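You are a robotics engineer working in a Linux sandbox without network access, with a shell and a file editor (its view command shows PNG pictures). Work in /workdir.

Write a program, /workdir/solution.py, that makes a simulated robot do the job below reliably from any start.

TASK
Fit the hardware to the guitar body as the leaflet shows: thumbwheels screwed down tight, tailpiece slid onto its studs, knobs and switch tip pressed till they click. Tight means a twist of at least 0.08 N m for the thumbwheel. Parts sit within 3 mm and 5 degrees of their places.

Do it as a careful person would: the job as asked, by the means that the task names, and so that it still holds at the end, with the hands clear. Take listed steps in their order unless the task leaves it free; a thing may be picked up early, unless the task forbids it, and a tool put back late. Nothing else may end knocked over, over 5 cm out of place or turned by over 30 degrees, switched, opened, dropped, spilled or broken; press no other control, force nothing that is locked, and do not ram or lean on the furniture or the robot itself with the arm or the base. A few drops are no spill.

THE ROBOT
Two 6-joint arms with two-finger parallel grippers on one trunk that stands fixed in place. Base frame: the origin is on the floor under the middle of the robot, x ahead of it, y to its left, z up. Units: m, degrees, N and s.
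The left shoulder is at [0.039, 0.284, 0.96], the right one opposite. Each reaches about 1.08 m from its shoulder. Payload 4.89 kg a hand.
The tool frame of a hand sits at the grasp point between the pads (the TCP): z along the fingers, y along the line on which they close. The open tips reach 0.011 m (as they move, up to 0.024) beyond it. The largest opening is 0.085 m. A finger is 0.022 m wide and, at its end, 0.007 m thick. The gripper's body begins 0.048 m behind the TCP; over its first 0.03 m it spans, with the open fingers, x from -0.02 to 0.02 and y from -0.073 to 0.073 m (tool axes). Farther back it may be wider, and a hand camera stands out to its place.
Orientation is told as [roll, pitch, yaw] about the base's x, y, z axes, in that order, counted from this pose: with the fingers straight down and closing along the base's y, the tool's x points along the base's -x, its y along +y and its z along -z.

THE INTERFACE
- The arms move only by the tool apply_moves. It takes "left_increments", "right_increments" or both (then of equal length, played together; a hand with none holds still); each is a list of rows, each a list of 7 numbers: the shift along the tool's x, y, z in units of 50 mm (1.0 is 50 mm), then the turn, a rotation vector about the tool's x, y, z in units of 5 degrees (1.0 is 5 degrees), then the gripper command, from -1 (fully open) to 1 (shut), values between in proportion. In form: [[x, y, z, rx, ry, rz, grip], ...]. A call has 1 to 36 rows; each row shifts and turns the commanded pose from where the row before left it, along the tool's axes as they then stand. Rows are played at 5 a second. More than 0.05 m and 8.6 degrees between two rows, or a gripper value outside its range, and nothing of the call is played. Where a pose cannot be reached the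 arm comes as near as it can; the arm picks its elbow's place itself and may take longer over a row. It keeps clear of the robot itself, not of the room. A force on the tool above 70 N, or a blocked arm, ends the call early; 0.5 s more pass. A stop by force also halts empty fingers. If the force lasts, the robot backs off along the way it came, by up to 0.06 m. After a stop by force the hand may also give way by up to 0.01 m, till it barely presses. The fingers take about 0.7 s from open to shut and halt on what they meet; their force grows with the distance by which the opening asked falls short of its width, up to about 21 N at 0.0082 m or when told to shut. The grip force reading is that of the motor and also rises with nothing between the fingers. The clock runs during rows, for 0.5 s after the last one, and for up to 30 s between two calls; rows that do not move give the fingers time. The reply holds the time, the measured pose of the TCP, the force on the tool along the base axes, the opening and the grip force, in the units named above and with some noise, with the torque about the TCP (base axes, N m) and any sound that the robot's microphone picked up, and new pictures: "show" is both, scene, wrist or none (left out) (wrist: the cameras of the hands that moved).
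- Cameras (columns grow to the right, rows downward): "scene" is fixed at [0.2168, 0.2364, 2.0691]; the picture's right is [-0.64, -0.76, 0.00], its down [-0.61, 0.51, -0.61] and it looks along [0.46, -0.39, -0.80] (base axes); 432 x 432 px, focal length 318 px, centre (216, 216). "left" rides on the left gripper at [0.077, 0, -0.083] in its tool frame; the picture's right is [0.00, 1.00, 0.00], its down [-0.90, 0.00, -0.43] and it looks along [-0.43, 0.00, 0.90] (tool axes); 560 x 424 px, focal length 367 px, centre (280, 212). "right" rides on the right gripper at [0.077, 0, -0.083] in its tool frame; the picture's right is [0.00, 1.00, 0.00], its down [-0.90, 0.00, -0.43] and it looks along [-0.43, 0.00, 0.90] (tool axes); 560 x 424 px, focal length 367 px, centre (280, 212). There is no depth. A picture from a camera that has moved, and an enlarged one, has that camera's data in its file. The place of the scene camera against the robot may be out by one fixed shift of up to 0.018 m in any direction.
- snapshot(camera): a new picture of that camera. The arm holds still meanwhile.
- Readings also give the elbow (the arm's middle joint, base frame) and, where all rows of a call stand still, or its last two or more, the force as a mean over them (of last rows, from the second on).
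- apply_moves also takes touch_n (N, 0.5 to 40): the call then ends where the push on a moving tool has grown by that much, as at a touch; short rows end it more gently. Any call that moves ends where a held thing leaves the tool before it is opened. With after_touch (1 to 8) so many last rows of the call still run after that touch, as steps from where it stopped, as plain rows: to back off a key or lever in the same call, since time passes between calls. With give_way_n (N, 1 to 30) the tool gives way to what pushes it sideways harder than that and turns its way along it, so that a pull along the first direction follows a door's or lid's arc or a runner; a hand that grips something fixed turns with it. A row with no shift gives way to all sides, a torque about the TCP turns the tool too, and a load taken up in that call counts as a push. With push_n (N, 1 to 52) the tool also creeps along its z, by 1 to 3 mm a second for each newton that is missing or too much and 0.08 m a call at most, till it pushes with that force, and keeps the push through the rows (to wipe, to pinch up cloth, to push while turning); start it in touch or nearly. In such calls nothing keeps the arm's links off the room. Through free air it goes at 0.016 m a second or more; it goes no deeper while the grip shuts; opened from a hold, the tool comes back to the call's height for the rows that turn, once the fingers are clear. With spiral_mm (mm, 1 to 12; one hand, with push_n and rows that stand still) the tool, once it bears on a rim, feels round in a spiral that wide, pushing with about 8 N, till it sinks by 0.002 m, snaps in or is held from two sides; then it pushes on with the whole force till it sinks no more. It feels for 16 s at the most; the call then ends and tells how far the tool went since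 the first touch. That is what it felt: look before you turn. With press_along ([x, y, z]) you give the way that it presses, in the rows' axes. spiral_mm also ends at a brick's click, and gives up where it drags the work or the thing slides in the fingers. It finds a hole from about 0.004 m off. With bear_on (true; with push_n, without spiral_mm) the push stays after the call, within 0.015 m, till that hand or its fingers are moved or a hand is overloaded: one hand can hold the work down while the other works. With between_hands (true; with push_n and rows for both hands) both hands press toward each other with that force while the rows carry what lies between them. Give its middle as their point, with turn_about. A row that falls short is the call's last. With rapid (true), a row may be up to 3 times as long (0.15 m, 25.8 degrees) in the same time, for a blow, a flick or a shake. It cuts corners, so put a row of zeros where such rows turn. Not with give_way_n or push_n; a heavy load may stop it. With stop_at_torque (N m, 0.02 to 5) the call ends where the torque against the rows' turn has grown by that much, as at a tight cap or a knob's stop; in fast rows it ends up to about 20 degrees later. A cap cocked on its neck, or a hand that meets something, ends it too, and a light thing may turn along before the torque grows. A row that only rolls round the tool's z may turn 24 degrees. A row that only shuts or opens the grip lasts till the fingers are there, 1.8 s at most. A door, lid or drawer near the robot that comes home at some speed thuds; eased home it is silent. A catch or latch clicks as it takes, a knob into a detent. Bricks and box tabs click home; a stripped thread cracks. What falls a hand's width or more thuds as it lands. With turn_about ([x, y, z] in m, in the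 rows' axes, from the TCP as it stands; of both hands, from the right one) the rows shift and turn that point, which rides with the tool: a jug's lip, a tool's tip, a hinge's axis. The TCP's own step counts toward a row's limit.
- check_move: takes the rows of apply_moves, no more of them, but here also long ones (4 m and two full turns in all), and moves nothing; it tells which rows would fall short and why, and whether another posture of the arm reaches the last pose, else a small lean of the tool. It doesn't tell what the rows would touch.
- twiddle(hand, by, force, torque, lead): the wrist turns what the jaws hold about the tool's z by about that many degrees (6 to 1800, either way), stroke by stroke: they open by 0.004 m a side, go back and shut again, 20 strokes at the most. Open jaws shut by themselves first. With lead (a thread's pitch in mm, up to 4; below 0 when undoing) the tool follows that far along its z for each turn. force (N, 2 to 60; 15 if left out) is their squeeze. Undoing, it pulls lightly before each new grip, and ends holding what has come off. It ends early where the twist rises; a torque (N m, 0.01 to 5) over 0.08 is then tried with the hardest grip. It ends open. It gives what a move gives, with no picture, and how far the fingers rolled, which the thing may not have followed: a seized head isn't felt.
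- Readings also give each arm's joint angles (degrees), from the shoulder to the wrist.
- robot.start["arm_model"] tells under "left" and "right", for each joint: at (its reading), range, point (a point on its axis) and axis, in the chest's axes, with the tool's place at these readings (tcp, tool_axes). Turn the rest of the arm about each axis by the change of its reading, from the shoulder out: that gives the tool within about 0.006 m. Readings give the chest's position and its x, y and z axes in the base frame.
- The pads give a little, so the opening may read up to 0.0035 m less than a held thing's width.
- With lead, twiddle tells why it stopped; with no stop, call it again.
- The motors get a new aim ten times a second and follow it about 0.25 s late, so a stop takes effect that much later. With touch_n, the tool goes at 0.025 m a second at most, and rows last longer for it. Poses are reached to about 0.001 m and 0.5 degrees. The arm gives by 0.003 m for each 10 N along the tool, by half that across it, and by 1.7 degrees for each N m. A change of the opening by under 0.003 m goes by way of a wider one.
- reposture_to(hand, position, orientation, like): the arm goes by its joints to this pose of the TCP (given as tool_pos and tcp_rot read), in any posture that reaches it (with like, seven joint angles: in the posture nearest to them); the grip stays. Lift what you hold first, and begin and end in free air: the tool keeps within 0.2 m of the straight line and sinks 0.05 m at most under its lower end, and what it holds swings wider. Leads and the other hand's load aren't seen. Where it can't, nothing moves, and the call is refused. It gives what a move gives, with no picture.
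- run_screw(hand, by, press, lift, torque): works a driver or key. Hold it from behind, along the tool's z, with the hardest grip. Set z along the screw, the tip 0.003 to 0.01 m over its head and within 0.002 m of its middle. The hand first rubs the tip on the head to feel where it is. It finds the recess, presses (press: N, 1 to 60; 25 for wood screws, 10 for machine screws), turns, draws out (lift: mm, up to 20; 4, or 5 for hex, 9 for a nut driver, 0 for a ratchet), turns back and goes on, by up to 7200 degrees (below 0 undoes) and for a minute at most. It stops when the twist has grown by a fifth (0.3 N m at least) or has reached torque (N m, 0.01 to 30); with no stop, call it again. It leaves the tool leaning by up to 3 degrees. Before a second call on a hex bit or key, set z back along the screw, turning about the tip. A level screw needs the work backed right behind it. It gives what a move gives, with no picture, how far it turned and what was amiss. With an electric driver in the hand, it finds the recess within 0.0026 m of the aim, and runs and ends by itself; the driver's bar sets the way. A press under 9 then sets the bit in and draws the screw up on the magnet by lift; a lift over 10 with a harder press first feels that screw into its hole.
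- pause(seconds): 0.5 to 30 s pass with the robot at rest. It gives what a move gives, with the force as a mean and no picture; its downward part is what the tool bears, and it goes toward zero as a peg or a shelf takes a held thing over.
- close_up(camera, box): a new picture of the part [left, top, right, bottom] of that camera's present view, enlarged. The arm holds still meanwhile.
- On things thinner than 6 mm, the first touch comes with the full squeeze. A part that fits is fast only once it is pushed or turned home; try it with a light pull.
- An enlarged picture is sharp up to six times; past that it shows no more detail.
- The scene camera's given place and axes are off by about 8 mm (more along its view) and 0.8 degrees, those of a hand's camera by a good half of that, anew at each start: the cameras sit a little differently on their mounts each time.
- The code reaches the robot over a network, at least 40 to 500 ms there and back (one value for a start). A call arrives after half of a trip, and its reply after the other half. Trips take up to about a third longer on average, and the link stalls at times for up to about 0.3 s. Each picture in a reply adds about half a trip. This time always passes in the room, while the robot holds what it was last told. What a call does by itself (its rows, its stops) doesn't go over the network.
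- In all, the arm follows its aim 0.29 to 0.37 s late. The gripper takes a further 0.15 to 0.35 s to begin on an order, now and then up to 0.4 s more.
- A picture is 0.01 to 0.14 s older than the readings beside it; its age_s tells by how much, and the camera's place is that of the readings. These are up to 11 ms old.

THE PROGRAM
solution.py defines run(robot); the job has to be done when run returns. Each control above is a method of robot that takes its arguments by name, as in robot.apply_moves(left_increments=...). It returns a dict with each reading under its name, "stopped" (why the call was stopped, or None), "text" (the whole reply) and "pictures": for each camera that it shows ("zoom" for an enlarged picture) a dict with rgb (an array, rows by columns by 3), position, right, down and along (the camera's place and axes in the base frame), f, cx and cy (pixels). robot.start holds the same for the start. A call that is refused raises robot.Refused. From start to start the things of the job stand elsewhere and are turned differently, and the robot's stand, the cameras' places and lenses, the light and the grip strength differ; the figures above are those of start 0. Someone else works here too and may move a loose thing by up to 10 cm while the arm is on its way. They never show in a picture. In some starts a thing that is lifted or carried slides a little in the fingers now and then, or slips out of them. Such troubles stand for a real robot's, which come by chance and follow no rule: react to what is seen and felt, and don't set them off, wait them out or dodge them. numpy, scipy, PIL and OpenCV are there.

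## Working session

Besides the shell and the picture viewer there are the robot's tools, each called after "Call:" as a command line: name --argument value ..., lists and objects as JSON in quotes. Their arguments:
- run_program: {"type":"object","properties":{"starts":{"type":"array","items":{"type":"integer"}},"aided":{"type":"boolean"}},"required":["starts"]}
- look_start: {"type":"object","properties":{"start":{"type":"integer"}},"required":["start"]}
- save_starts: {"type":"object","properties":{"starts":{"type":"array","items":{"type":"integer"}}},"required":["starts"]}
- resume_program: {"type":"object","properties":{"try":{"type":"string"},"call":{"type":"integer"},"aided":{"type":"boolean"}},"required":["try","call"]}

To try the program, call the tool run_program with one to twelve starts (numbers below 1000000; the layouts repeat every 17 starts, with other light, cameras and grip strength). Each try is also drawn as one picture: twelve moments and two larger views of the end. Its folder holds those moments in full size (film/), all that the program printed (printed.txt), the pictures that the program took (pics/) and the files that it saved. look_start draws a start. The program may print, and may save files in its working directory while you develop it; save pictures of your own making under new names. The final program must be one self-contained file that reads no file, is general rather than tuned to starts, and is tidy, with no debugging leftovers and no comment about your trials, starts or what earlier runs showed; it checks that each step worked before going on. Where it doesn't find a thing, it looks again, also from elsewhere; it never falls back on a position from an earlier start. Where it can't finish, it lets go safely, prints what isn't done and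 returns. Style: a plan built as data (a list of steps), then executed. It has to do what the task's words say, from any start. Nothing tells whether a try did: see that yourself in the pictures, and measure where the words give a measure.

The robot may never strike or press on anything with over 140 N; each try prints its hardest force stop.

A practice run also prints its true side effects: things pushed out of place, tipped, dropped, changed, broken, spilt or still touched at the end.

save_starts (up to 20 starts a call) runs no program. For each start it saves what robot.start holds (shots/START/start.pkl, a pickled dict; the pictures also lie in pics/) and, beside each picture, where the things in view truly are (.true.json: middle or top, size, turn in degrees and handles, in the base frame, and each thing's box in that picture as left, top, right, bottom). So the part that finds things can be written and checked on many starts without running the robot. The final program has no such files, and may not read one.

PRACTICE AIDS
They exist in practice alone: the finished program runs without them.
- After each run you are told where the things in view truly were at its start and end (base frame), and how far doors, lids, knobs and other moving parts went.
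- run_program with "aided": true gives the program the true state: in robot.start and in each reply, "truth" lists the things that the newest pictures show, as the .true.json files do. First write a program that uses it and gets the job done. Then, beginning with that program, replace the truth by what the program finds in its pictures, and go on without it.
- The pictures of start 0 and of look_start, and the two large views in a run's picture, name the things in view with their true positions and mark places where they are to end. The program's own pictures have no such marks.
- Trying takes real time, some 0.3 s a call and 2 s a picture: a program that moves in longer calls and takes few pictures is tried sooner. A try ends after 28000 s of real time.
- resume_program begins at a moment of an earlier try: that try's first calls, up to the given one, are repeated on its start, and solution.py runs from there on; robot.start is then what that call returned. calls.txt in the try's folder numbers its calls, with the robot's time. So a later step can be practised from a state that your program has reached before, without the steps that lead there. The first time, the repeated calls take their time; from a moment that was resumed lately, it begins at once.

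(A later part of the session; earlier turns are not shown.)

Call:
run_program --starts '[17,18,19,20]' --aided true

```text
start 17: the program ran to its end; ended at 98 s after 66 calls; force stops 0; side effects: none; picture: runs/009_start17/film.png
truly, at the start (base frame, m): cream pickup middle [0.721, 0.448, 0.767], turned 128.0 degrees; black pickup middle [0.694, 0.312, 0.753], turned -168.0 degrees; silver pickup middle [0.857, 0.344, 0.767], turned -112.0 degrees; saddle bridge middle [0.985, -0.287, 0.764], turned -136.0 degrees; tailpiece middle [0.702, -0.309, 0.747], turned -4.0 degrees; thumbwheel middle [0.755, -0.205, 0.765], turned -90.0 degrees; thumbwheel middle [0.755, -0.275, 0.765], turned -90.0 degrees; dome knob middle [0.791, -0.369, 0.749], turned -171.0 degrees; dome knob middle [0.821, -0.186, 0.763], turned 157.0 degrees; switch tip middle [0.733, -0.169, 0.763], turned -152.0 degrees
truly, at the end (base frame, m): cream pickup middle [0.721, 0.448, 0.767], turned 128.0 degrees; black pickup middle [0.694, 0.312, 0.753], turned -168.0 degrees; silver pickup middle [0.857, 0.344, 0.767], turned -112.0 degrees; saddle bridge middle [0.985, -0.287, 0.764], turned -136.0 degrees; tailpiece middle [0.702, -0.309, 0.747], turned -4.0 degrees; thumbwheel middle [0.755, -0.205, 0.765], turned -90.0 degrees; dome knob middle [0.791, -0.369, 0.749], turned -171.0 degrees; dome knob middle [0.821, -0.186, 0.763], turned 157.0 degrees; switch tip middle [0.733, -0.169, 0.763], turned -152.0 degrees; guitar body middle [0.935, 0.065, 0.786], turned -90.0 degrees; blue kit board middle [0.905, 0.06, 0.753], turned -90.0 degrees; yellow t-shirt middle [1.05, 0.594, 0.775], its own corners (two of the hem, then the upper outer ends)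 [[1.045, 0.513, 0.742], [1.027, 0.589, 0.741], [1.148, 0.61, 0.741], [0.977, 0.533, 0.743]], the middle of its top edge [1.102, 0.686, 0.742], 17% lying open; guitar leaflet middle [1.237, 0.109, 0.873], turned -81.0 degrees
real 104 sim 98.3 32

start 18: the program ran to its end; ended at 106 s after 70 calls; force stops 0; side effects: none; picture: runs/009_start18/film.png
truly, at the start (base frame, m): cream pickup middle [0.731, 0.399, 0.753], turned -135.0 degrees; black pickup middle [0.641, 0.22, 0.753], turned -177.0 degrees; silver pickup middle [0.773, 0.258, 0.767], turned -28.0 degrees; saddle bridge middle [0.917, -0.387, 0.761], turned 112.0 degrees; tailpiece middle [0.862, -0.461, 0.749], turned -80.0 degrees; thumbwheel middle [0.705, -0.305, 0.765], turned -90.0 degrees; thumbwheel middle [0.705, -0.375, 0.765], turned -90.0 degrees; dome knob middle [0.926, -0.299, 0.763], turned 20.0 degrees; dome knob middle [0.765, -0.331, 0.763], turned 18.0 degrees; switch tip middle [0.685, -0.133, 0.763], turned -76.0 degrees; blue kit board middle [0.855, -0.04, 0.753], turned -90.0 degrees
truly, at the end (base frame, m): cream pickup middle [0.731, 0.399, 0.753], turned -135.0 degrees; black pickup middle [0.641, 0.22, 0.753], turned -177.0 degrees; silver pickup middle [0.773, 0.258, 0.767], turned -28.0 degrees; saddle bridge middle [0.917, -0.387, 0.761], turned 112.0 degrees; tailpiece middle [0.862, -0.461, 0.749], turned -80.0 degrees; thumbwheel middle [0.705, -0.305, 0.765], turned -90.0 degrees; thumbwheel middle [0.705, -0.375, 0.765], turned -90.0 degrees; dome knob middle [0.926, -0.299, 0.763], turned 20.0 degrees; dome knob middle [0.765, -0.331, 0.763], turned 18.0 degrees; switch tip middle [0.685, -0.133, 0.763], turned -76.0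 degrees; guitar body middle [0.885, -0.035, 0.786], turned -90.0 degrees; blue kit board middle [0.855, -0.04, 0.753], turned -90.0 degrees; yellow t-shirt middle [1.0, 0.494, 0.775], its own corners (two of the hem, then the upper outer ends) [[0.995, 0.413, 0.742], [0.977, 0.489, 0.741], [1.098, 0.51, 0.741], [0.927, 0.433, 0.743]], the middle of its top edge [1.052, 0.586, 0.742], 17% lying open
real 111 sim 105.7 34

start 19: the program ran to its end; ended at 102 s after 62 calls; force stops 0; side effects: none; picture: runs/009_start19/film.png
truly, at the start (base frame, m): cream pickup middle [0.802, 0.366, 0.767], turned -78.0 degrees; black pickup middle [0.69, 0.452, 0.767], turned -4.0 degrees; silver pickup middle [0.653, 0.284, 0.762], turned 161.0 degrees; saddle bridge middle [0.786, -0.27, 0.761], turned 180.0 degrees; tailpiece middle [0.98, -0.25, 0.761], turned 7.0 degrees; thumbwheel middle [0.705, -0.205, 0.765], turned -90.0 degrees; thumbwheel middle [0.705, -0.275, 0.765], turned -90.0 degrees; dome knob middle [0.653, -0.344, 0.749], turned -93.0 degrees; dome knob middle [0.676, -0.08, 0.763], turned -148.0 degrees; switch tip middle [0.687, 0.093, 0.763], turned -120.0 degrees; guitar body middle [0.885, 0.065, 0.786], turned -90.0 degrees; blue kit board middle [0.855, 0.06, 0.753], turned -90.0 degrees
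truly, at the end (base frame, m): cream pickup middle [0.802, 0.366, 0.767], turned -78.0 degrees; black pickup middle [0.69, 0.452, 0.767], turned -4.0 degrees; silver pickup middle [0.653, 0.284, 0.762], turned 161.0 degrees; saddle bridge middle [0.786, -0.27, 0.761], turned 180.0 degrees; tailpiece middle [0.98, -0.25, 0.761], turned 7.0 degrees; thumbwheel middle [0.705, -0.205, 0.765], turned -90.0 degrees; thumbwheel middle [0.705, -0.275, 0.765], turned -90.0 degrees; dome knob middle [0.653, -0.344, 0.749], turned -93.0 degrees; guitar body middle [0.885, 0.065, 0.786], turned -90.0 degrees; blue kit board middle [0.855, 0.06, 0.753], turned -90.0 degrees
real 101 sim 101.6 30

start 20: the program ran to its end; ended at 101 s after 66 calls; force stops 0; side effects: none; picture: runs/009_start20/film.png
truly, at the start (base frame, m): cream pickup middle [0.621, 0.374, 0.767], turned 55.0 degrees; black pickup middle [0.728, 0.476, 0.762], turned -131.0 degrees; silver pickup middle [0.785, 0.357, 0.767], turned -112.0 degrees; saddle bridge middle [0.887, -0.234, 0.761], turned 131.0 degrees; tailpiece middle [0.589, -0.04, 0.747], turned 179.0 degrees; thumbwheel middle [0.655, -0.205, 0.765], turned -90.0 degrees; thumbwheel middle [0.655, -0.275, 0.765], turned -90.0 degrees; dome knob middle [0.593, -0.337, 0.749], turned -44.0 degrees; dome knob middle [0.651, -0.359, 0.75], turned -5.0 degrees; switch tip middle [0.582, -0.297, 0.749], turned 135.0 degrees; guitar body middle [0.835, 0.065, 0.786], turned -90.0 degrees
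truly, at the end (base frame, m): cream pickup middle [0.621, 0.374, 0.767], turned 55.0 degrees; black pickup middle [0.728, 0.476, 0.762], turned -131.0 degrees; silver pickup middle [0.785, 0.357, 0.767], turned -112.0 degrees; saddle bridge middle [0.887, -0.234, 0.761], turned 131.0 degrees; tailpiece middle [0.589, -0.04, 0.747], turned 179.0 degrees; thumbwheel middle [0.655, -0.205, 0.765], turned -90.0 degrees; thumbwheel middle [0.655, -0.275, 0.765], turned -90.0 degrees; dome knob middle [0.593, -0.337, 0.749], turned -44.0 degrees; dome knob middle [0.651, -0.359, 0.75], turned -5.0 degrees; switch tip middle [0.582, -0.297, 0.749], turned 135.0 degrees; guitar body middle [0.835, 0.065, 0.786], turned -90.0 degrees; blue kit board middle [0.805, 0.06, 0.753], turned -90.0 degrees; yellow t-shirt middle [0.95, 0.594, 0.775], its own corners (two of the hem, then the upper outer ends) [[0.945, 0.513, 0.742], [0.927, 0.589, 0.741], [1.048, 0.61, 0.741], [0.877, 0.533, 0.743]], the middle of its top edge [1.002, 0.686, 0.742], 17% lying open
real 107 sim 101.0 32
```

```bash
cd /workdir; ls; ls w; ls runs; cat w/vis.py
```

```text
pics
runs
shots
solution.py
start0
w
dim.py
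e1.py
e2.py
e3.py
e4.py
g1.py
g2.py
g3.py
g4.py
g5.py
g6.pkl
g6.py
g7.pkl
g7.py
g8.py
g9.py
lib0.py
lib1.py
scenes0.png
scenes1.png
sheet.py
sp.py
v.png
v0.png
v1.png
v2.png
v3.png
vis.py
002_start1
003_start0
004_start0
005_start6
006_start9
007_start9
008_start9
009_start17
009_start18
009_start19
009_start20
import numpy as np, cv2
from scipy.spatial import ConvexHull
MM=1e-3
def unit(v):
    v=np.asarray(v,float); return v/np.maximum(np.linalg.norm(v,axis=-1,keepdims=True),1e-12)
def rot(v): return cv2.Rodrigues(np.asarray(v,float))[0]
def rotvec(R):
    from scipy.spatial.transform import Rotation
    return Rotation.from_matrix(R).as_rotvec()
def frame(R=np.eye(3),p=(0,0,0)):
    T=np.eye(4); T[:3,:3]=R; T[:3,3]=p; return T
def turn(axis,deg): return frame(rot(unit(axis)*np.radians(deg)))
def shift(*p): return frame(p=np.ravel(p))
def apply(T,P): return np.asarray(P)@T[:3,:3].T+T[:3,3]
inv=np.linalg.inv
X,Y,Z=np.eye(3)
def ring(r,z,x=0,y=0,n=32):
    a=np.arange(n)*2*np.pi/n
    return np.c_[x+r*np.cos(a),y+r*np.sin(a),np.full(n,z)]
def rect(w,l,z,x=0,y=0):
    return np.array([[x+a*w/2,y+b*l/2,z] for a,b in ((1,1),(-1,1),(-1,-1),(1,-1))],float)
def box(w,l,z0,z1,x=0,y=0): return np.vstack([rect(w,l,z0,x,y),rect(w,l,z1,x,y)])
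def lathe(profile,x=0,y=0,n=32): return np.vstack([ring(r,z,x,y,n) for r,z in profile])
def prism(xy,z0,z1): return np.array([[x,y,z] for z in (z0,z1) for x,y in xy],float)

class Shape:
    def __init__(s,solids=(),marks=(),spacing=1.5):
        edges=[]; s.planes=[]
        for k,pts in enumerate(solids):
            h=ConvexHull(pts); N=h.equations[:,:3]
            s.planes.append(np.unique(h.equations.round(5),axis=0)*[1,1,1,MM])
            for i,near in enumerate(h.neighbors):
                for c,j in enumerate(near):
                    if j>i and N[i]@N[j]<0.9995:
                        a,b=pts[np.delete(h.simplices[i],c)]
                        edges.append((a,b,N[i],N[j],N[i]@N[j]>0.9,k))
        for pts in marks:
            n=unit(np.cross(pts[1]-pts[0],pts[2]-pts[1]))
            edges+=[(a,b,n,n,False,-1) for a,b in zip(pts,np.roll(pts,-1,0))]
        rows=[]
        for a,b,n1,n2,smooth,k in edges:
            L=np.linalg.norm(b-a); m=max(1,round(L/spacing))
            rows+=[np.r_[(a+(b-a)*(i+.5)/m)*MM,unit(b-a),n1,n2,smooth,k,L/m] for i in range(m)]
        rows=np.array(rows)
        s.P,s.T,s.N1,s.N2=np.split(rows[:,:12],4,1)
        s.smooth,s.owner,s.length=rows[:,12]>0,rows[:,13],rows[:,14]
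        s.corners=np.vstack(list(solids)+list(marks))*MM
    def hides(s,P,eye,owner=None,grow=0.):
        hidden=np.zeros(len(P),bool)
        for k,E in enumerate(s.planes):
            a=P@E[:,:3].T+E[:,3]-grow; b=E[:,:3]@eye+E[:,3]-grow
            with np.errstate(divide='ignore',invalid='ignore'):
                t=a/(a-b)
            enter=np.where(a>0,np.where(b<a,t,np.inf),0).max(1); leave=np.where((b>0)&(b>a),t,1).min(1)
            hit=enter<leave
            hidden|=hit if owner is None else hit&(owner!=k)
        return hidden
    def visible(s,eye):
        d=unit(eye-s.P); f1=(d*s.N1).sum(1)>0; f2=(d*s.N2).sum(1)>0
        i=np.flatnonzero(np.where(s.smooth,f1!=f2,f1|f2))
        return i[~s.hides(s.P[i]+d[i]*0.3*MM,eye,s.owner[i],-0.1*MM)]

class View:
    def __init__(s,pic,fix=None):
        s.rgb=pic['rgb']; s.f=pic['f']; s.c=np.array([pic['cx'],pic['cy']])-.5
        A=np.array([pic['right'],pic['down'],pic['along']]).T
        U,_,V=np.linalg.svd(A); s.given=frame(U@V,pic['position'])
        if 'p' in pic: s.given[:3,3]=pic['p']+pic['R']@[.077,0,-.083]
        s.fix=fix if fix is not None else [np.eye(4)]
        s._J={}
    @property
    def T(s): return s.given@s.fix[0]
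    def project(s,P):
        q=apply(inv(s.T),P); return q[...,:2]/np.maximum(q[...,2:],1e-3)*s.f+s.c
    def tensor(s,sig):
        if sig not in s._J:
            im=np.log(cv2.GaussianBlur(s.rgb.astype(np.float32),(0,0),sig)+15)
            gx=cv2.Sobel(im,-1,1,0,scale=sig/8); gy=cv2.Sobel(im,-1,0,1,scale=sig/8)
            s._J[sig]=np.dstack([(gx*gx).sum(2),(gx*gy).sum(2),(gy*gy).sum(2)])
        return s._J[sig]

def profiles(view,shape,pose,reach,sig=1.2):
    """reach in m; returns points (camera frame), normals, offsets (m), edge strength"""
    M=inv(view.T)@pose; i=shape.visible(inv(M)[:3,3])
    q=apply(M,shape.P[i]); t=shape.T[i]@M[:3,:3].T
    uv=q[:,:2]/q[:,2:]; d=t[:,:2]-uv*t[:,2:]; w=np.linalg.norm(d,axis=1)*shape.length[i]
    n=unit(d[:,::-1]*[1,-1]); px=uv*view.f+view.c; h,wd=view.rgb.shape[:2]
    ok=(q[:,2]>.02)&(px>3).all(1)&(px[:,0]<wd-4)&(px[:,1]<h-4)
    if ok.sum()<3: return None
    q,n,px,w,i=q[ok],n[ok],px[ok],w[ok],i[ok]
    scale=view.f/np.median(q[:,2]); K=int(np.ceil(reach*scale))+3; k=np.arange(-K,K+1)
    m=(px[:,None]+k[None,:,None]*n[:,None]).astype(np.float32)
    J=cv2.remap(view.tensor(sig),m,None,cv2.INTER_LINEAR)
    a,b=n[:,:1],n[:,1:]
    across=np.maximum(J[...,0]*a*a+2*J[...,1]*a*b+J[...,2]*b*b,0); along=np.maximum(J[...,0]+J[...,2]-across,0)
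    g=np.sqrt(across); l,c,r=g[:,:-2],g[:,1:-1],g[:,2:]
    peak=(c>l)&(c>=r); sub=np.where(peak,.5*(l-r)/np.minimum(l-2*c+r,-1e-9),0)
    e=np.maximum(across-6*along,0)[:,1:-1]
    strength=peak*e/(across[:,1:-1]+0.03**2)
    off=(k[1:-1]+sub)*q[:,2:]/view.f
    nn=np.c_[n,-(n*q[:,:2]).sum(1)/q[:,2]]
    return dict(q=q,n=nn,off=off,s=strength,w=w,i=i,px=1/scale)

def solve(items,nvar,sigmas,prior=None):
    """items: (profile, jacobian (N,nvar))"""
    x=np.zeros(nvar); P=np.eye(nvar)*1e-9 if prior is None else prior[0]; x0=np.zeros(nvar) if prior is None else prior[1]
    for sg in sigmas:
        A=P.copy(); b=P@x0
        for p,J in items:
            s2=sg**2+(.4*p['px'])**2
            k=p['s']*np.exp(-(p['off']-(J@x)[:,None])**2/(2*s2)); tot=k.sum(1)
            tgt=(k*p['off']).sum(1)/(tot+1e-9); w=p['w']*tot/(tot+.25)/s2
            A+=(J.T*w)@J; b+=(J.T*w)@tgt
        x=np.linalg.solve(A,b)
    return x,A
def jac(p,M):
    """motion (rotvec, shift) in the frame M (given in camera frame)"""
    R=M[:3,:3]; n=p['n']@R; r=(p['q']-M[:3,3])@R
    return np.c_[np.cross(r,n),n]
def twist(x): return frame(rot(x[:3]),x[3:])
def score(views,shape,pose,sg=.3*MM):
    a=b=0
    for v in views:
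        p=profiles(v,shape,pose,3*sg)
        if p is None: continue
        a+=((p['s']*np.exp(-p['off']**2/(2*(sg**2+(.4*p['px'])**2)))).max(1)*p['w']).sum(); b+=p['w'].sum()
    return a/max(b,1e-9)
def fit(views,shape,pose,free=range(6),sigmas=(2,1,.5,.25),cal=False):
    free=list(free); n=len(free)
    for sg in sigmas:
        items=[]
        for v in views:
            p=profiles(v,shape,pose,3*sg*MM)
            if p is None: continue
            J=jac(p,inv(v.T)@pose)[:,free]
            items.append((p,np.c_[J,-jac(p,np.eye(4))] if cal else J))
        nv=n+6*cal
        x,A=solve(items,nv,[sg*MM]*4+[sg*MM*.7]*4,(np.eye(nv)*1e3,np.zeros(nv)))
        d=np.zeros(6); d[free]=x[:n]; pose=pose@twist(d)
        if cal: views[0].fix[0]=views[0].fix[0]@twist(x[n:])
    return pose
def draw(view,shape,pose,im=None,col=(0,255,0),up=1):
    if im is None: im=cv2.resize(view.rgb,None,fx=up,fy=up,interpolation=cv2.INTER_CUBIC)
    i=shape.visible(apply(inv(pose),view.T[:3,3]))
    for u in ((view.project(apply(pose,shape.P[i]))+.5)*up-.5).round().astype(int):
        if 0<=u[0]<im.shape[1]-1 and 0<=u[1]<im.shape[0]-1: im[u[1],u[0]]=col
    return im
```

```bash
cd /workdir; cat w/lib1.py; cat w/e4.py; cat w/g9.py; cat w/sheet.py; cat w/sp.py
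```

```text
import pickle, time
from scipy.spatial.transform import Rotation
np.set_printoptions(precision=4,suppress=True,linewidth=200)
DOWN=np.diag([-1.,1,-1])
def pose_of(r,side): return frame(Rotation.from_euler('xyz',r[side+'_tcp_rot'],degrees=True).as_matrix()@DOWN,r[side+'_tool_pos'])
def hand(p,yaw=0,lean=0): return shift(*p)@turn(Z,yaw)@turn(Y,-lean)@frame(DOWN)
PICS=[]
class Arm:
    def __init__(s,robot,side):
        s.robot=robot; s.side=side; s.read(robot.start); s.g=-1 if s.w>.08 else 1; s.fix=[np.eye(4)]
    def read(s,r):
        s.r=r; s.T=pose_of(r,s.side); s.p=s.T[:3,3]; s.f=np.array(r[s.side+'_contact_force']); s.tq=np.array(r[s.side+'_wrist_torque']); s.w=r[s.side+'_width']
        return r
    def log(s,t=''):
        r=s.r; extra=[l for l in r['text'].split('\n') if not (l.startswith(('left_','right_','clock','chest')) or 'joints allow' in l)]
        print(t,r['clock'],(s.p*1e3).round(1),r[s.side+'_tcp_rot'],'F',s.f,'T',s.tq,'w',s.w,r[s.side+'_gripper_force'],'|',r['stopped'],'|',' / '.join(extra),flush=True)
    def rows(s,A,B,step=0.04,deg=8.0):
        rv=rotvec(A[:3,:3].T@B[:3,:3]); d=B[:3,3]-A[:3,3]
        n=max(1,int(np.ceil(max(np.linalg.norm(d)/step,np.degrees(np.linalg.norm(rv))/deg))))
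        return [[float(x) for x in (*((A[:3,:3]@rot(rv*i/n)).T@d/n/0.05),*(np.degrees(rv)/n/5),s.g)] for i in range(n)]
    def play(s,rows,**kw):
        for i in range(0,len(rows),36):
            r=s.read(s.robot.apply_moves(**{s.side+'_increments':rows[i:i+36]},**kw))
            if r['stopped']: break
        return r
    def still(s,n=1): return [[0,0,0,0,0,0,s.g]]*n
    def go(s,T,step=0.04,deg=8.0,settle=0,**kw): return s.play(s.rows(s.T,T,step,deg)+s.still(settle),**kw)
    def exact(s,T):
        for i in range(3):
            s.go(T,settle=2)
            if np.linalg.norm(s.p-T[:3,3])<.00025: break
    def by(s,d,**kw): return s.go(shift(*d)@s.T,**kw)
    def open(s,w,n=1):
        s.g=float(np.clip(1-2*w/.085,-1,1)); return s.play(s.still(n))
    def pic(s,name,c=None,size=.05):
        if c is None: p=s.robot.snapshot(camera=s.side)['pictures'][s.side]
        else:
            q=apply(inv(s.T),c)-[.077,0,-.083]; z=q@[-.43,0,.903]; u=np.array([280+367*q[1]/z,212+367*(q@[-.903,0,-.43])/z]); h=max(36,size/2*367/z); hw=np.array([h*560/424,h])
            u=np.clip(u,hw,[560,424]-hw)
            p=s.robot.close_up(camera=s.side,box=[float(x) for x in (*(u-hw),*(u+hw))])['pictures']['zoom']
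        PICS.append(dict(name=name,side=s.side,p=s.p,R=s.T[:3,:3],w=s.w,**p)); pickle.dump(PICS,open('pics.pkl','wb')); return PICS[-1]
def lookat(c,R,d): return frame(R,np.array(c)-R@(np.array([.077,0,-.083])+d*np.array([-.43,0,.903])))
def joints(side,T):
    sg=1 if side=='left' else -1
    B=np.array([.06,.42*sg,.96]); z=T[:3,2]; W=T[:3,3]-.242*z; h=W-B
    phi=np.arctan2(h[1],h[0])+sg*np.arcsin(.134/np.hypot(*h[:2])); u=np.array([-np.sin(phi),np.cos(phi),0])
    n=unit(np.cross(z,u)); w1=W-.1*n+sg*.134*u
    roll=np.degrees(np.arctan2(n@T[:3,1],-n@T[:3,0]))
    return np.linalg.norm(w1-B),roll*-sg*-1
def reach_view(side,c,yaw,lean,d):
    sg=1 if side=='left' else -1
    away=unit((np.array(c)-[.06,.42*sg,0])*[1,1,0])
    for extra in range(0,50,3):
        R=(turn(np.cross(away,Z),extra)@hand([0,0,0],yaw,lean))[:3,:3]; T=lookat(c,R,d)
        if joints(side,T)[0]<.795: return T
def run(robot):
    A={s:Arm(robot,s) for s in('left','right')}; t0=time.time()
    truth=[robot.start['truth']]
    def shot(a,name,T,c=None,size=0):
        r=a.go(T,settle=2,deg=8.4)
        if r['stopped']: a.log('stop')
        if c is None: z=robot.snapshot(camera=a.side); p=z['pictures'][a.side]
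        else:
            q=apply(inv(a.T),c)-[.077,0,-.083]; d=q@[-.43,0,.903]; u=np.array([280+367*q[1]/d,212+367*(q@[-.903,0,-.43])/d]); h=max(36,size/2*367/d); hw=np.array([h*560/424,h])
            u=np.clip(u,hw,[560,424]-hw); z=robot.close_up(camera=a.side,box=[float(x) for x in (*(u-hw),*(u+hw))]); p=z['pictures']['zoom']
        truth[0]=z.get('truth',truth[0])
        PICS.append(dict(name=name,side=a.side,p=a.p,R=a.T[:3,:3],w=a.w,truth=truth[0],q=r[a.side+'_joint angles'],**p))
    wl=[t for t in truth[0] if t['name']=='thumbwheel']; w=max(wl,key=lambda t:t['centre'][1])['centre']
    g=np.array([w[0]+.18,w[1]+.27,.796])
    for side,sg in(('right',-1),('left',1)):
        a=A[side]; o=A['left' if side=='right' else 'right']
        o.go(hand([.55,-sg*.42,1.0]))
        for yaw,lean,d in((0,0,.24),(-75,0,.2),(0,25,.2),(75,0,.2)):
            shot(a,'cal',reach_view(side,g+[0,.0,0],yaw,lean,d))
        for x,y in((-.17,.02*sg),(-.17,.2*sg),(-.17,.38*sg),(.02,.42*sg),(.02,.25*sg)):
            shot(a,'over',reach_view(side,g+[x,y,-.05],0,-15,.32))
        things=[t for t in truth[0] if t['name'].split()[-1] in('pickup','bridge','tailpiece','knob','tip') and ('pickup' in t['name'])==(side=='left')]
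        for t in things:
            big=t['size'][1]>.05
            for yaw in(-45,45):
                c=np.array(min([u for u in truth[0] if u['name']==t['name']],key=lambda u:np.linalg.norm(np.subtract(u['centre'],t['centre'])))['centre'])
                shot(a,t['name'],reach_view(side,c,yaw,0,.22),c,.13 if big else .06)
    print('real',round(time.time()-t0),'sim',a.r['clock'],len(PICS))
    pickle.dump(PICS,open('pics.pkl','wb'))
from dim import *
import inspect
o=pickle.load(open('runs/005_start6/geo.pkl','rb'))
fix,q,t=pickle.load(open('w/g6.pkl','rb'))
VV=lambda *n,f=fix:[View(p,f) for p in o if p['name'] in n and p['zoom']]
def bridge(w=14.8,l=91.6,h=10,hy=37,hr=3.8,sw=3.8,sh=3.6,sl=8,sp=10):
    return Shape([box(w,l,0,h)]+[np.array([[x,y*sp+e*sl/2,z] for e in(-1,1) for x,z in((-sw,h),(sw,h),(0,h+sh))]) for y in np.arange(6)-2.5],[ring(hr,h,0,y,20) for y in(-hy,hy)],1)
def tail(w=18,l=104,h=15,cl=65,eh=7,ch=1.5,back=-4,sl=3.8,mouth=6.5,mx=4,e0=0):
    s=[np.vstack([box(w,cl,0,h-ch),rect(w-2*ch,cl-2*ch,h)])]
    for k in(-1,1):
        s+=[prism([(-w/2,k*cl/2),(-w/2,k*l/2),(back,k*l/2),(back,k*cl/2)],e0,eh),
            prism([(back,k*l/2),(w/2,k*l/2),(w/2,k*(41+mouth)),(mx,k*(41+sl)),(back,k*(41+sl))],e0,eh),
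            prism([(back,k*cl/2),(w/2,k*cl/2),(w/2,k*(41-mouth)),(mx,k*(41-sl)),(back,k*(41-sl))],e0,eh)]
    return Shape(s,[],1)
def wheel(r=10.2,h=7,hr=3.2): return Shape([lathe([(r,0),(r,h)])],[ring(hr,h)],1)
def knob(r=10.2,h=19,cr=8,ch=2): return Shape([lathe([(r,0),(r,h-ch),(cr,h)])],[],1)
def tip(r=6,h=18,cr=4,ch=2): return Shape([lathe([(r,0),(r,h-ch),(cr,h)])],[],1)
def switch(R=16.5,H=1,cr=5.5,ch=7,r=2,h=21): return Shape([lathe([(R,0),(R,H)],n=48),lathe([(cr,H),(cr,ch)]),lathe([(r,ch),(r,h-1),(r-1,h)],n=20)],[],1)
B=[dict(f=bridge,pose=q,free=(2,3,4,5),views=VV('bridge')),dict(f=tail,pose=t,free=(2,3,4,5),views=VV('tail')),
 dict(f=wheel,pose=shift(.655,-.205,.762),free=(3,4,5),views=VV('wheel')),dict(f=knob,pose=shift(.645,-.161,.754),free=(3,4,5),views=VV('knob')),
 dict(f=tip,pose=shift(.819,-.323,.754),free=(3,4,5),views=VV('tip','tail')),dict(f=switch,pose=shift(.925,-.060,.796),free=(3,4,5),views=VV('switch'))]
for b in B: b['par']={n:p.default for n,p in inspect.signature(b['f']).parameters.items()}; b['shape']=b['f']()
for it in range(2):
    joint(VV('bridge'),B,(2,2,1.5,1,1,1,.5,.5,.3) if it==0 else (.5,.3,.3))
    for b in B:
        print(b['f'].__name__,b['pose'][:3,3]*1e3)
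        b['par'],b['pose']=tune(b['f'],b['par'],b['views'],b['pose'],[k for k in b['free'] if k!=5],steps=(.4,.2) if it==0 else (.1,),rounds=1); b['shape']=b['f'](**b['par'])
ims=[draw(b['views'][k],b['shape'],b['pose']) for b in B for k in (1,3)]
sheet(ims,4,'w/v0.png',.85)
import cv2,numpy as np,pickle,sys
def sheet(ims,cols,path,scale=1.0,labels=None):
    ims=[np.ascontiguousarray(i[:,:,::-1]) for i in ims]
    h=max(i.shape[0] for i in ims); w=max(i.shape[1] for i in ims)
    ims=[cv2.copyMakeBorder(i,0,h-i.shape[0],0,w-i.shape[1],0) for i in ims]
    if scale!=1: ims=[cv2.resize(i,None,fx=scale,fy=scale,interpolation=cv2.INTER_AREA) for i in ims]
    if labels:
        for i,l in zip(ims,labels): cv2.putText(i,str(l),(4,18),0,0.55,(0,255,255),1)
    while len(ims)%cols: ims.append(np.zeros_like(ims[0]))
    cv2.imwrite(path,np.vstack([np.hstack(ims[i:i+cols]) for i in range(0,len(ims),cols)]))
def ortho(pic,o,ex,ey,ru,rv,s,grid=10,C=None):
    """plane o+u*ex+v*ey, u,v ranges in mm, s px/mm"""
    u=np.arange(ru[0],ru[1],1/s); v=np.arange(rv[0],rv[1],1/s)
    P=np.array(o)+(u[None,:,None]*np.array(ex)+v[:,None,None]*np.array(ey))*1e-3
    if C is None: C=(np.array([pic['right'],pic['down'],pic['along']]).T,pic['position'])
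    d=(P-C[1])@C[0]
    m=(d[...,:2]/d[...,2:]*pic['f']+[pic['cx']-.5,pic['cy']-.5]).astype(np.float32)
    im=cv2.remap(pic['rgb'],m,None,cv2.INTER_CUBIC)
    if grid:
        for a in range(int(np.ceil(ru[0]/grid))*grid,ru[1],grid):
            x=int((a-ru[0])*s); im[:8,x]=(0,255,0); cv2.putText(im,str(a),(x-8,20),0,0.33,(0,255,0),1)
            for b in range(int(np.ceil(rv[0]/grid))*grid,rv[1],grid):
                y=int((b-rv[0])*s); im[y,max(0,x-1):x+2]=(0,255,0); im[max(0,y-1):y+2,x]=(0,255,0)
        for b in range(int(np.ceil(rv[0]/grid))*grid,rv[1],grid):
            y=int((b-rv[0])*s); im[y,:8]=(0,255,0); cv2.putText(im,str(b),(10,y+4),0,0.33,(0,255,0),1)
    return im
import sys; sys.path.insert(0,'/workdir/w')
from sheet import *
import glob
d=sorted(glob.glob('/workdir/runs/*'))[-1] if sys.argv[1]=='last' else sys.argv[1]
o=pickle.load(open(d+'/pics.pkl','rb'))
if len(sys.argv)>4: o=eval('o['+sys.argv[4]+']')
sheet([p['rgb'] if p['name'][:4]!='side' else p['rgb'][::-1,::-1] for p in o],int(sys.argv[2]),'/workdir/w/v0.png',float(sys.argv[3]),[p['name'] for p in o])
```

Call:
run_program --starts '[21,22,23,24,25,26,27]' --aided true

```text
start 21: the program ran to its end; ended at 124 s after 66 calls; force stops 0; side effects: none; picture: runs/010_start21/film.png
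truly, at the start (base frame, m): cream pickup middle [0.807, 0.26, 0.767], turned 87.0 degrees; black pickup middle [0.782, 0.374, 0.753], turned 92.0 degrees; silver pickup middle [0.685, 0.216, 0.767], turned -153.0 degrees; saddle bridge middle [0.809, -0.323, 0.761], turned 52.0 degrees; tailpiece middle [0.651, -0.31, 0.749], turned -20.0 degrees; thumbwheel middle [0.705, -0.305, 0.765], turned -90.0 degrees; thumbwheel middle [0.705, -0.375, 0.765], turned -90.0 degrees; dome knob middle [0.676, -0.21, 0.763], turned 6.0 degrees; dome knob middle [0.959, -0.395, 0.763], turned -105.0 degrees; switch tip middle [0.652, -0.404, 0.749], turned 131.0 degrees; blue kit board middle [0.855, -0.04, 0.753], turned -90.0 degrees
truly, at the end (base frame, m): cream pickup middle [0.807, 0.26, 0.767], turned 87.0 degrees; black pickup middle [0.782, 0.374, 0.753], turned 92.0 degrees; silver pickup middle [0.685, 0.216, 0.767], turned -153.0 degrees; saddle bridge middle [0.809, -0.323, 0.761], turned 52.0 degrees; tailpiece middle [0.651, -0.31, 0.749], turned -20.0 degrees; thumbwheel middle [0.705, -0.305, 0.765], turned -90.0 degrees; thumbwheel middle [0.705, -0.375, 0.765], turned -90.0 degrees; dome knob middle [0.676, -0.21, 0.763], turned 6.0 degrees; dome knob middle [0.959, -0.395, 0.763], turned -105.0 degrees; switch tip middle [0.652, -0.404, 0.749], turned 131.0 degrees; guitar body middle [0.885, -0.035, 0.786], turned -90.0 degrees; blue kit board middle [0.855, -0.04, 0.753], turned -90.0 degrees
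real 106 sim 123.1 32

start 22: the program ran to its end; ended at 103 s after 58 calls; force stops 0; side effects: none; picture: runs/010_start22/film.png
truly, at the start (base frame, m): cream pickup middle [0.654, 0.527, 0.762], turned -36.0 degrees; black pickup middle [0.812, 0.382, 0.767], turned -101.0 degrees; silver pickup middle [0.755, 0.495, 0.767], turned 18.0 degrees; saddle bridge middle [0.85, -0.153, 0.761], turned -92.0 degrees; tailpiece middle [0.597, -0.27, 0.749], turned -173.0 degrees; thumbwheel middle [0.655, -0.155, 0.765], turned -90.0 degrees; thumbwheel middle [0.655, -0.225, 0.765], turned -90.0 degrees; dome knob middle [0.715, -0.298, 0.749], turned 75.0 degrees; dome knob middle [0.677, -0.271, 0.763], turned 100.0 degrees; switch tip middle [0.584, 0.025, 0.749], turned -127.0 degrees; guitar body middle [0.835, 0.115, 0.786], turned -90.0 degrees; blue kit board middle [0.805, 0.11, 0.753], turned -90.0 degrees
truly, at the end (base frame, m): cream pickup middle [0.654, 0.527, 0.762], turned -36.0 degrees; black pickup middle [0.812, 0.382, 0.767], turned -101.0 degrees; silver pickup middle [0.755, 0.495, 0.767], turned 18.0 degrees; saddle bridge middle [0.85, -0.153, 0.761], turned -92.0 degrees; tailpiece middle [0.597, -0.27, 0.749], turned -173.0 degrees; thumbwheel middle [0.655, -0.155, 0.765], turned -90.0 degrees; thumbwheel middle [0.655, -0.225, 0.765], turned -90.0 degrees; dome knob middle [0.715, -0.298, 0.749], turned 75.0 degrees; dome knob middle [0.677, -0.271, 0.763], turned 100.0 degrees; yellow t-shirt middle [0.95, 0.644, 0.775], its own corners (two of the hem, then the upper outer ends) [[0.945, 0.563, 0.742], [0.927, 0.639, 0.741], [1.048, 0.66, 0.741], [0.877, 0.583, 0.743]], the middle of its top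 edge [1.002, 0.736, 0.742], 17% lying open; guitar body middle [0.835, 0.115, 0.786], turned -90.0 degrees; blue kit board middle [0.805, 0.11, 0.753], turned -90.0 degrees
truly, parts that move: white gift box right side turns from 90 (shut) to 0 (open) degrees: -0 at the start, -0 to -0 on the way, -0 at the end
real 96 sim 102.8 28

start 23: the program ran to its end; ended at 110 s after 70 calls; force stops 0; side effects: none; picture: runs/010_start23/film.png
truly, at the start (base frame, m): cream pickup middle [0.633, 0.199, 0.767], turned 28.0 degrees; black pickup middle [0.661, 0.495, 0.753], turned -112.0 degrees; silver pickup middle [0.778, 0.422, 0.767], turned -152.0 degrees; saddle bridge middle [0.84, -0.178, 0.761], turned -89.0 degrees; tailpiece middle [0.759, -0.328, 0.761], turned 178.0 degrees; thumbwheel middle [0.655, -0.205, 0.765], turned -90.0 degrees; thumbwheel middle [0.655, -0.275, 0.765], turned -90.0 degrees; dome knob middle [0.645, -0.161, 0.763], turned 57.0 degrees; dome knob middle [0.655, -0.015, 0.763], turned 88.0 degrees; switch tip middle [0.819, -0.323, 0.763], turned -70.0 degrees; guitar body middle [0.835, 0.065, 0.786], turned -90.0 degrees; blue kit board middle [0.805, 0.06, 0.753], turned -90.0 degrees
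truly, at the end (base frame, m): cream pickup middle [0.633, 0.199, 0.767], turned 28.0 degrees; black pickup middle [0.661, 0.495, 0.753], turned -112.0 degrees; silver pickup middle [0.778, 0.422, 0.767], turned -152.0 degrees; saddle bridge middle [0.84, -0.178, 0.761], turned -89.0 degrees; tailpiece middle [0.759, -0.328, 0.761], turned 178.0 degrees; thumbwheel middle [0.655, -0.205, 0.765], turned -90.0 degrees; thumbwheel middle [0.655, -0.275, 0.765], turned -90.0 degrees; dome knob middle [0.645, -0.161, 0.763], turned 57.0 degrees; dome knob middle [0.655, -0.015, 0.763], turned 88.0 degrees; switch tip middle [0.819, -0.323, 0.763], turned -70.0 degrees; yellow t-shirt middle [0.95, 0.594, 0.775], its own corners (two of the hem, then the upper outer ends) [[0.945, 0.513, 0.742], [0.927, 0.589, 0.741], [1.048, 0.61, 0.741], [0.877, 0.533, 0.743]], the middle of its top edge [1.002, 0.686, 0.742], 17% lying open; guitar body middle [0.835, 0.065, 0.786], turned -90.0 degrees; blue kit board middle [0.805, 0.06, 0.753], turned -90.0 degrees
real 105 sim 110.1 34

start 24: the program ran to its end; ended at 99 s after 62 calls; force stops 0; side effects: none; picture: runs/010_start24/film.png
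truly, at the start (base frame, m): cream pickup middle [0.598, 0.466, 0.753], turned 167.0 degrees; black pickup middle [0.721, 0.391, 0.767], turned -96.0 degrees; silver pickup middle [0.683, 0.523, 0.753], turned -113.0 degrees; saddle bridge middle [0.898, -0.27, 0.761], turned 122.0 degrees; tailpiece middle [0.787, -0.319, 0.761], turned 10.0 degrees; thumbwheel middle [0.655, -0.205, 0.765], turned -90.0 degrees; thumbwheel middle [0.655, -0.275, 0.765], turned -90.0 degrees; dome knob middle [0.639, 0.096, 0.763], turned -162.0 degrees; dome knob middle [0.641, -0.359, 0.749], turned 18.0 degrees; switch tip middle [0.609, -0.273, 0.746], turned -88.0 degrees
truly, at the end (base frame, m): cream pickup middle [0.598, 0.466, 0.753], turned 167.0 degrees; black pickup middle [0.721, 0.391, 0.767], turned -96.0 degrees; silver pickup middle [0.683, 0.523, 0.753], turned -113.0 degrees; saddle bridge middle [0.898, -0.27, 0.761], turned 122.0 degrees; tailpiece middle [0.787, -0.319, 0.761], turned 10.0 degrees; thumbwheel middle [0.655, -0.205, 0.765], turned -90.0 degrees; thumbwheel middle [0.655, -0.275, 0.765], turned -90.0 degrees; dome knob middle [0.641, -0.359, 0.749], turned 18.0 degrees; switch tip middle [0.609, -0.273, 0.746], turned -88.0 degrees; yellow t-shirt middle [0.95, 0.594, 0.775], its own corners (two of the hem, then the upper outer ends) [[0.945, 0.513, 0.742], [0.927, 0.589, 0.741], [1.048, 0.61, 0.741], [0.877, 0.533, 0.743]], the middle of its top edge [1.002, 0.686, 0.742], 17% lying open
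truly, parts that move: white gift box right side turns from 90 (shut) to 0 (open) degrees: -0 at the start, -0 to -0 on the way, -0 at the end
real 97 sim 98.4 30

start 25: the program ran to its end; ended at 127 s after 66 calls; force stops 0; side effects: none; picture: runs/010_start25/film.png
truly, at the start (base frame, m): cream pickup middle [0.795, 0.264, 0.767], turned 80.0 degrees; black pickup middle [0.621, 0.19, 0.767], turned 159.0 degrees; silver pickup middle [0.695, 0.458, 0.753], turned -1.0 degrees; saddle bridge middle [0.905, -0.331, 0.761], turned 29.0 degrees; tailpiece middle [0.765, -0.408, 0.757], turned 177.0 degrees; thumbwheel middle [0.655, -0.255, 0.765], turned -90.0 degrees; thumbwheel middle [0.655, -0.325, 0.765], turned -90.0 degrees; dome knob middle [0.599, -0.031, 0.749], turned 66.0 degrees; dome knob middle [0.689, -0.367, 0.763], turned -70.0 degrees; switch tip middle [0.647, -0.401, 0.749], turned -99.0 degrees; guitar body middle [0.835, 0.015, 0.786], turned -90.0 degrees; blue kit board middle [0.805, 0.01, 0.753], turned -90.0 degrees
truly, at the end (base frame, m): cream pickup middle [0.795, 0.264, 0.767], turned 80.0 degrees; black pickup middle [0.621, 0.19, 0.767], turned 159.0 degrees; silver pickup middle [0.695, 0.458, 0.753], turned -1.0 degrees; saddle bridge middle [0.905, -0.331, 0.761], turned 29.0 degrees; tailpiece middle [0.765, -0.408, 0.757], turned 177.0 degrees; thumbwheel middle [0.655, -0.255, 0.765], turned -90.0 degrees; thumbwheel middle [0.655, -0.325, 0.765], turned -90.0 degrees; dome knob middle [0.689, -0.367, 0.763], turned -70.0 degrees; switch tip middle [0.647, -0.401, 0.749], turned -99.0 degrees; yellow t-shirt middle [0.95, 0.544, 0.775], its own corners (two of the hem, then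 the upper outer ends) [[0.945, 0.463, 0.742], [0.927, 0.539, 0.741], [1.048, 0.56, 0.741], [0.877, 0.483, 0.743]], the middle of its top edge [1.002, 0.636, 0.742], 17% lying open
real 115 sim 126.3 32

start 26: the program ran to its end; ended at 126 s after 62 calls; force stops 0; side effects: none; picture: runs/010_start26/film.png
truly, at the start (base frame, m): cream pickup middle [0.775, 0.286, 0.767], turned -176.0 degrees; black pickup middle [0.699, 0.41, 0.753], turned 3.0 degrees; silver pickup middle [0.624, 0.106, 0.767], turned 19.0 degrees; saddle bridge middle [0.894, -0.394, 0.761], turned -9.0 degrees; tailpiece middle [0.617, -0.135, 0.761], turned 59.0 degrees; thumbwheel middle [0.655, -0.305, 0.765], turned -90.0 degrees; thumbwheel middle [0.655, -0.375, 0.765], turned -90.0 degrees; dome knob middle [0.674, -0.456, 0.75], turned -176.0 degrees; dome knob middle [0.874, -0.315, 0.763], turned 67.0 degrees; switch tip middle [0.592, -0.295, 0.749], turned -50.0 degrees; guitar body middle [0.835, -0.035, 0.786], turned -90.0 degrees; blue kit board middle [0.805, -0.04, 0.753], turned -90.0 degrees
truly, at the end (base frame, m): cream pickup middle [0.775, 0.286, 0.767], turned -176.0 degrees; black pickup middle [0.699, 0.41, 0.753], turned 3.0 degrees; silver pickup middle [0.624, 0.106, 0.767], turned 19.0 degrees; saddle bridge middle [0.894, -0.394, 0.761], turned -9.0 degrees; tailpiece middle [0.617, -0.135, 0.761], turned 59.0 degrees; thumbwheel middle [0.655, -0.305, 0.765], turned -90.0 degrees; thumbwheel middle [0.655, -0.375, 0.765], turned -90.0 degrees; dome knob middle [0.674, -0.456, 0.75], turned -176.0 degrees; dome knob middle [0.874, -0.315, 0.763], turned 67.0 degrees; switch tip middle [0.592, -0.295, 0.749], turned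 -50.0 degrees; blue kit board middle [0.805, -0.04, 0.753], turned -90.0 degrees; guitar body middle [0.835, -0.035, 0.786], turned -90.0 degrees
real 112 sim 124.6 30

start 27: the program ran to its end; ended at 124 s after 66 calls; force stops 0; side effects: none; picture: runs/010_start27/film.png
truly, at the start (base frame, m): cream pickup middle [0.755, 0.254, 0.767], turned -84.0 degrees; black pickup middle [0.649, 0.116, 0.753], turned -174.0 degrees; silver pickup middle [0.781, 0.327, 0.767], turned -54.0 degrees; saddle bridge middle [0.916, -0.383, 0.766], turned -124.0 degrees; tailpiece middle [0.648, -0.341, 0.747], turned -8.0 degrees; thumbwheel middle [0.705, -0.305, 0.765], turned -90.0 degrees; thumbwheel middle [0.705, -0.375, 0.765], turned -90.0 degrees; dome knob middle [0.97, -0.292, 0.763], turned -91.0 degrees; dome knob middle [0.919, -0.286, 0.763], turned -85.0 degrees; switch tip middle [0.629, -0.219, 0.749], turned 143.0 degrees; guitar body middle [0.885, -0.035, 0.786], turned -90.0 degrees; blue kit board middle [0.855, -0.04, 0.753], turned -90.0 degrees
truly, at the end (base frame, m): cream pickup middle [0.755, 0.254, 0.767], turned -84.0 degrees; black pickup middle [0.649, 0.116, 0.753], turned -174.0 degrees; silver pickup middle [0.781, 0.327, 0.767], turned -54.0 degrees; saddle bridge middle [0.916, -0.383, 0.766], turned -124.0 degrees; tailpiece middle [0.648, -0.341, 0.747], turned -8.0 degrees; thumbwheel middle [0.705, -0.305, 0.765], turned -90.0 degrees; thumbwheel middle [0.705, -0.375, 0.765], turned -90.0 degrees; dome knob middle [0.919, -0.286, 0.763], turned -85.0 degrees; switch tip middle [0.629, -0.219, 0.749], turned 143.0 degrees; yellow t-shirt middle [1.0, 0.494, 0.775], its own corners (two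 of the hem, then the upper outer ends) [[0.995, 0.413, 0.742], [0.977, 0.489, 0.741], [1.098, 0.51, 0.741], [0.927, 0.433, 0.743]], the middle of its top edge [1.052, 0.586, 0.742], 17% lying open; guitar body middle [0.885, -0.035, 0.786], turned -90.0 degrees; blue kit board middle [0.855, -0.04, 0.753], turned -90.0 degrees
real 111 sim 123.3 32
```

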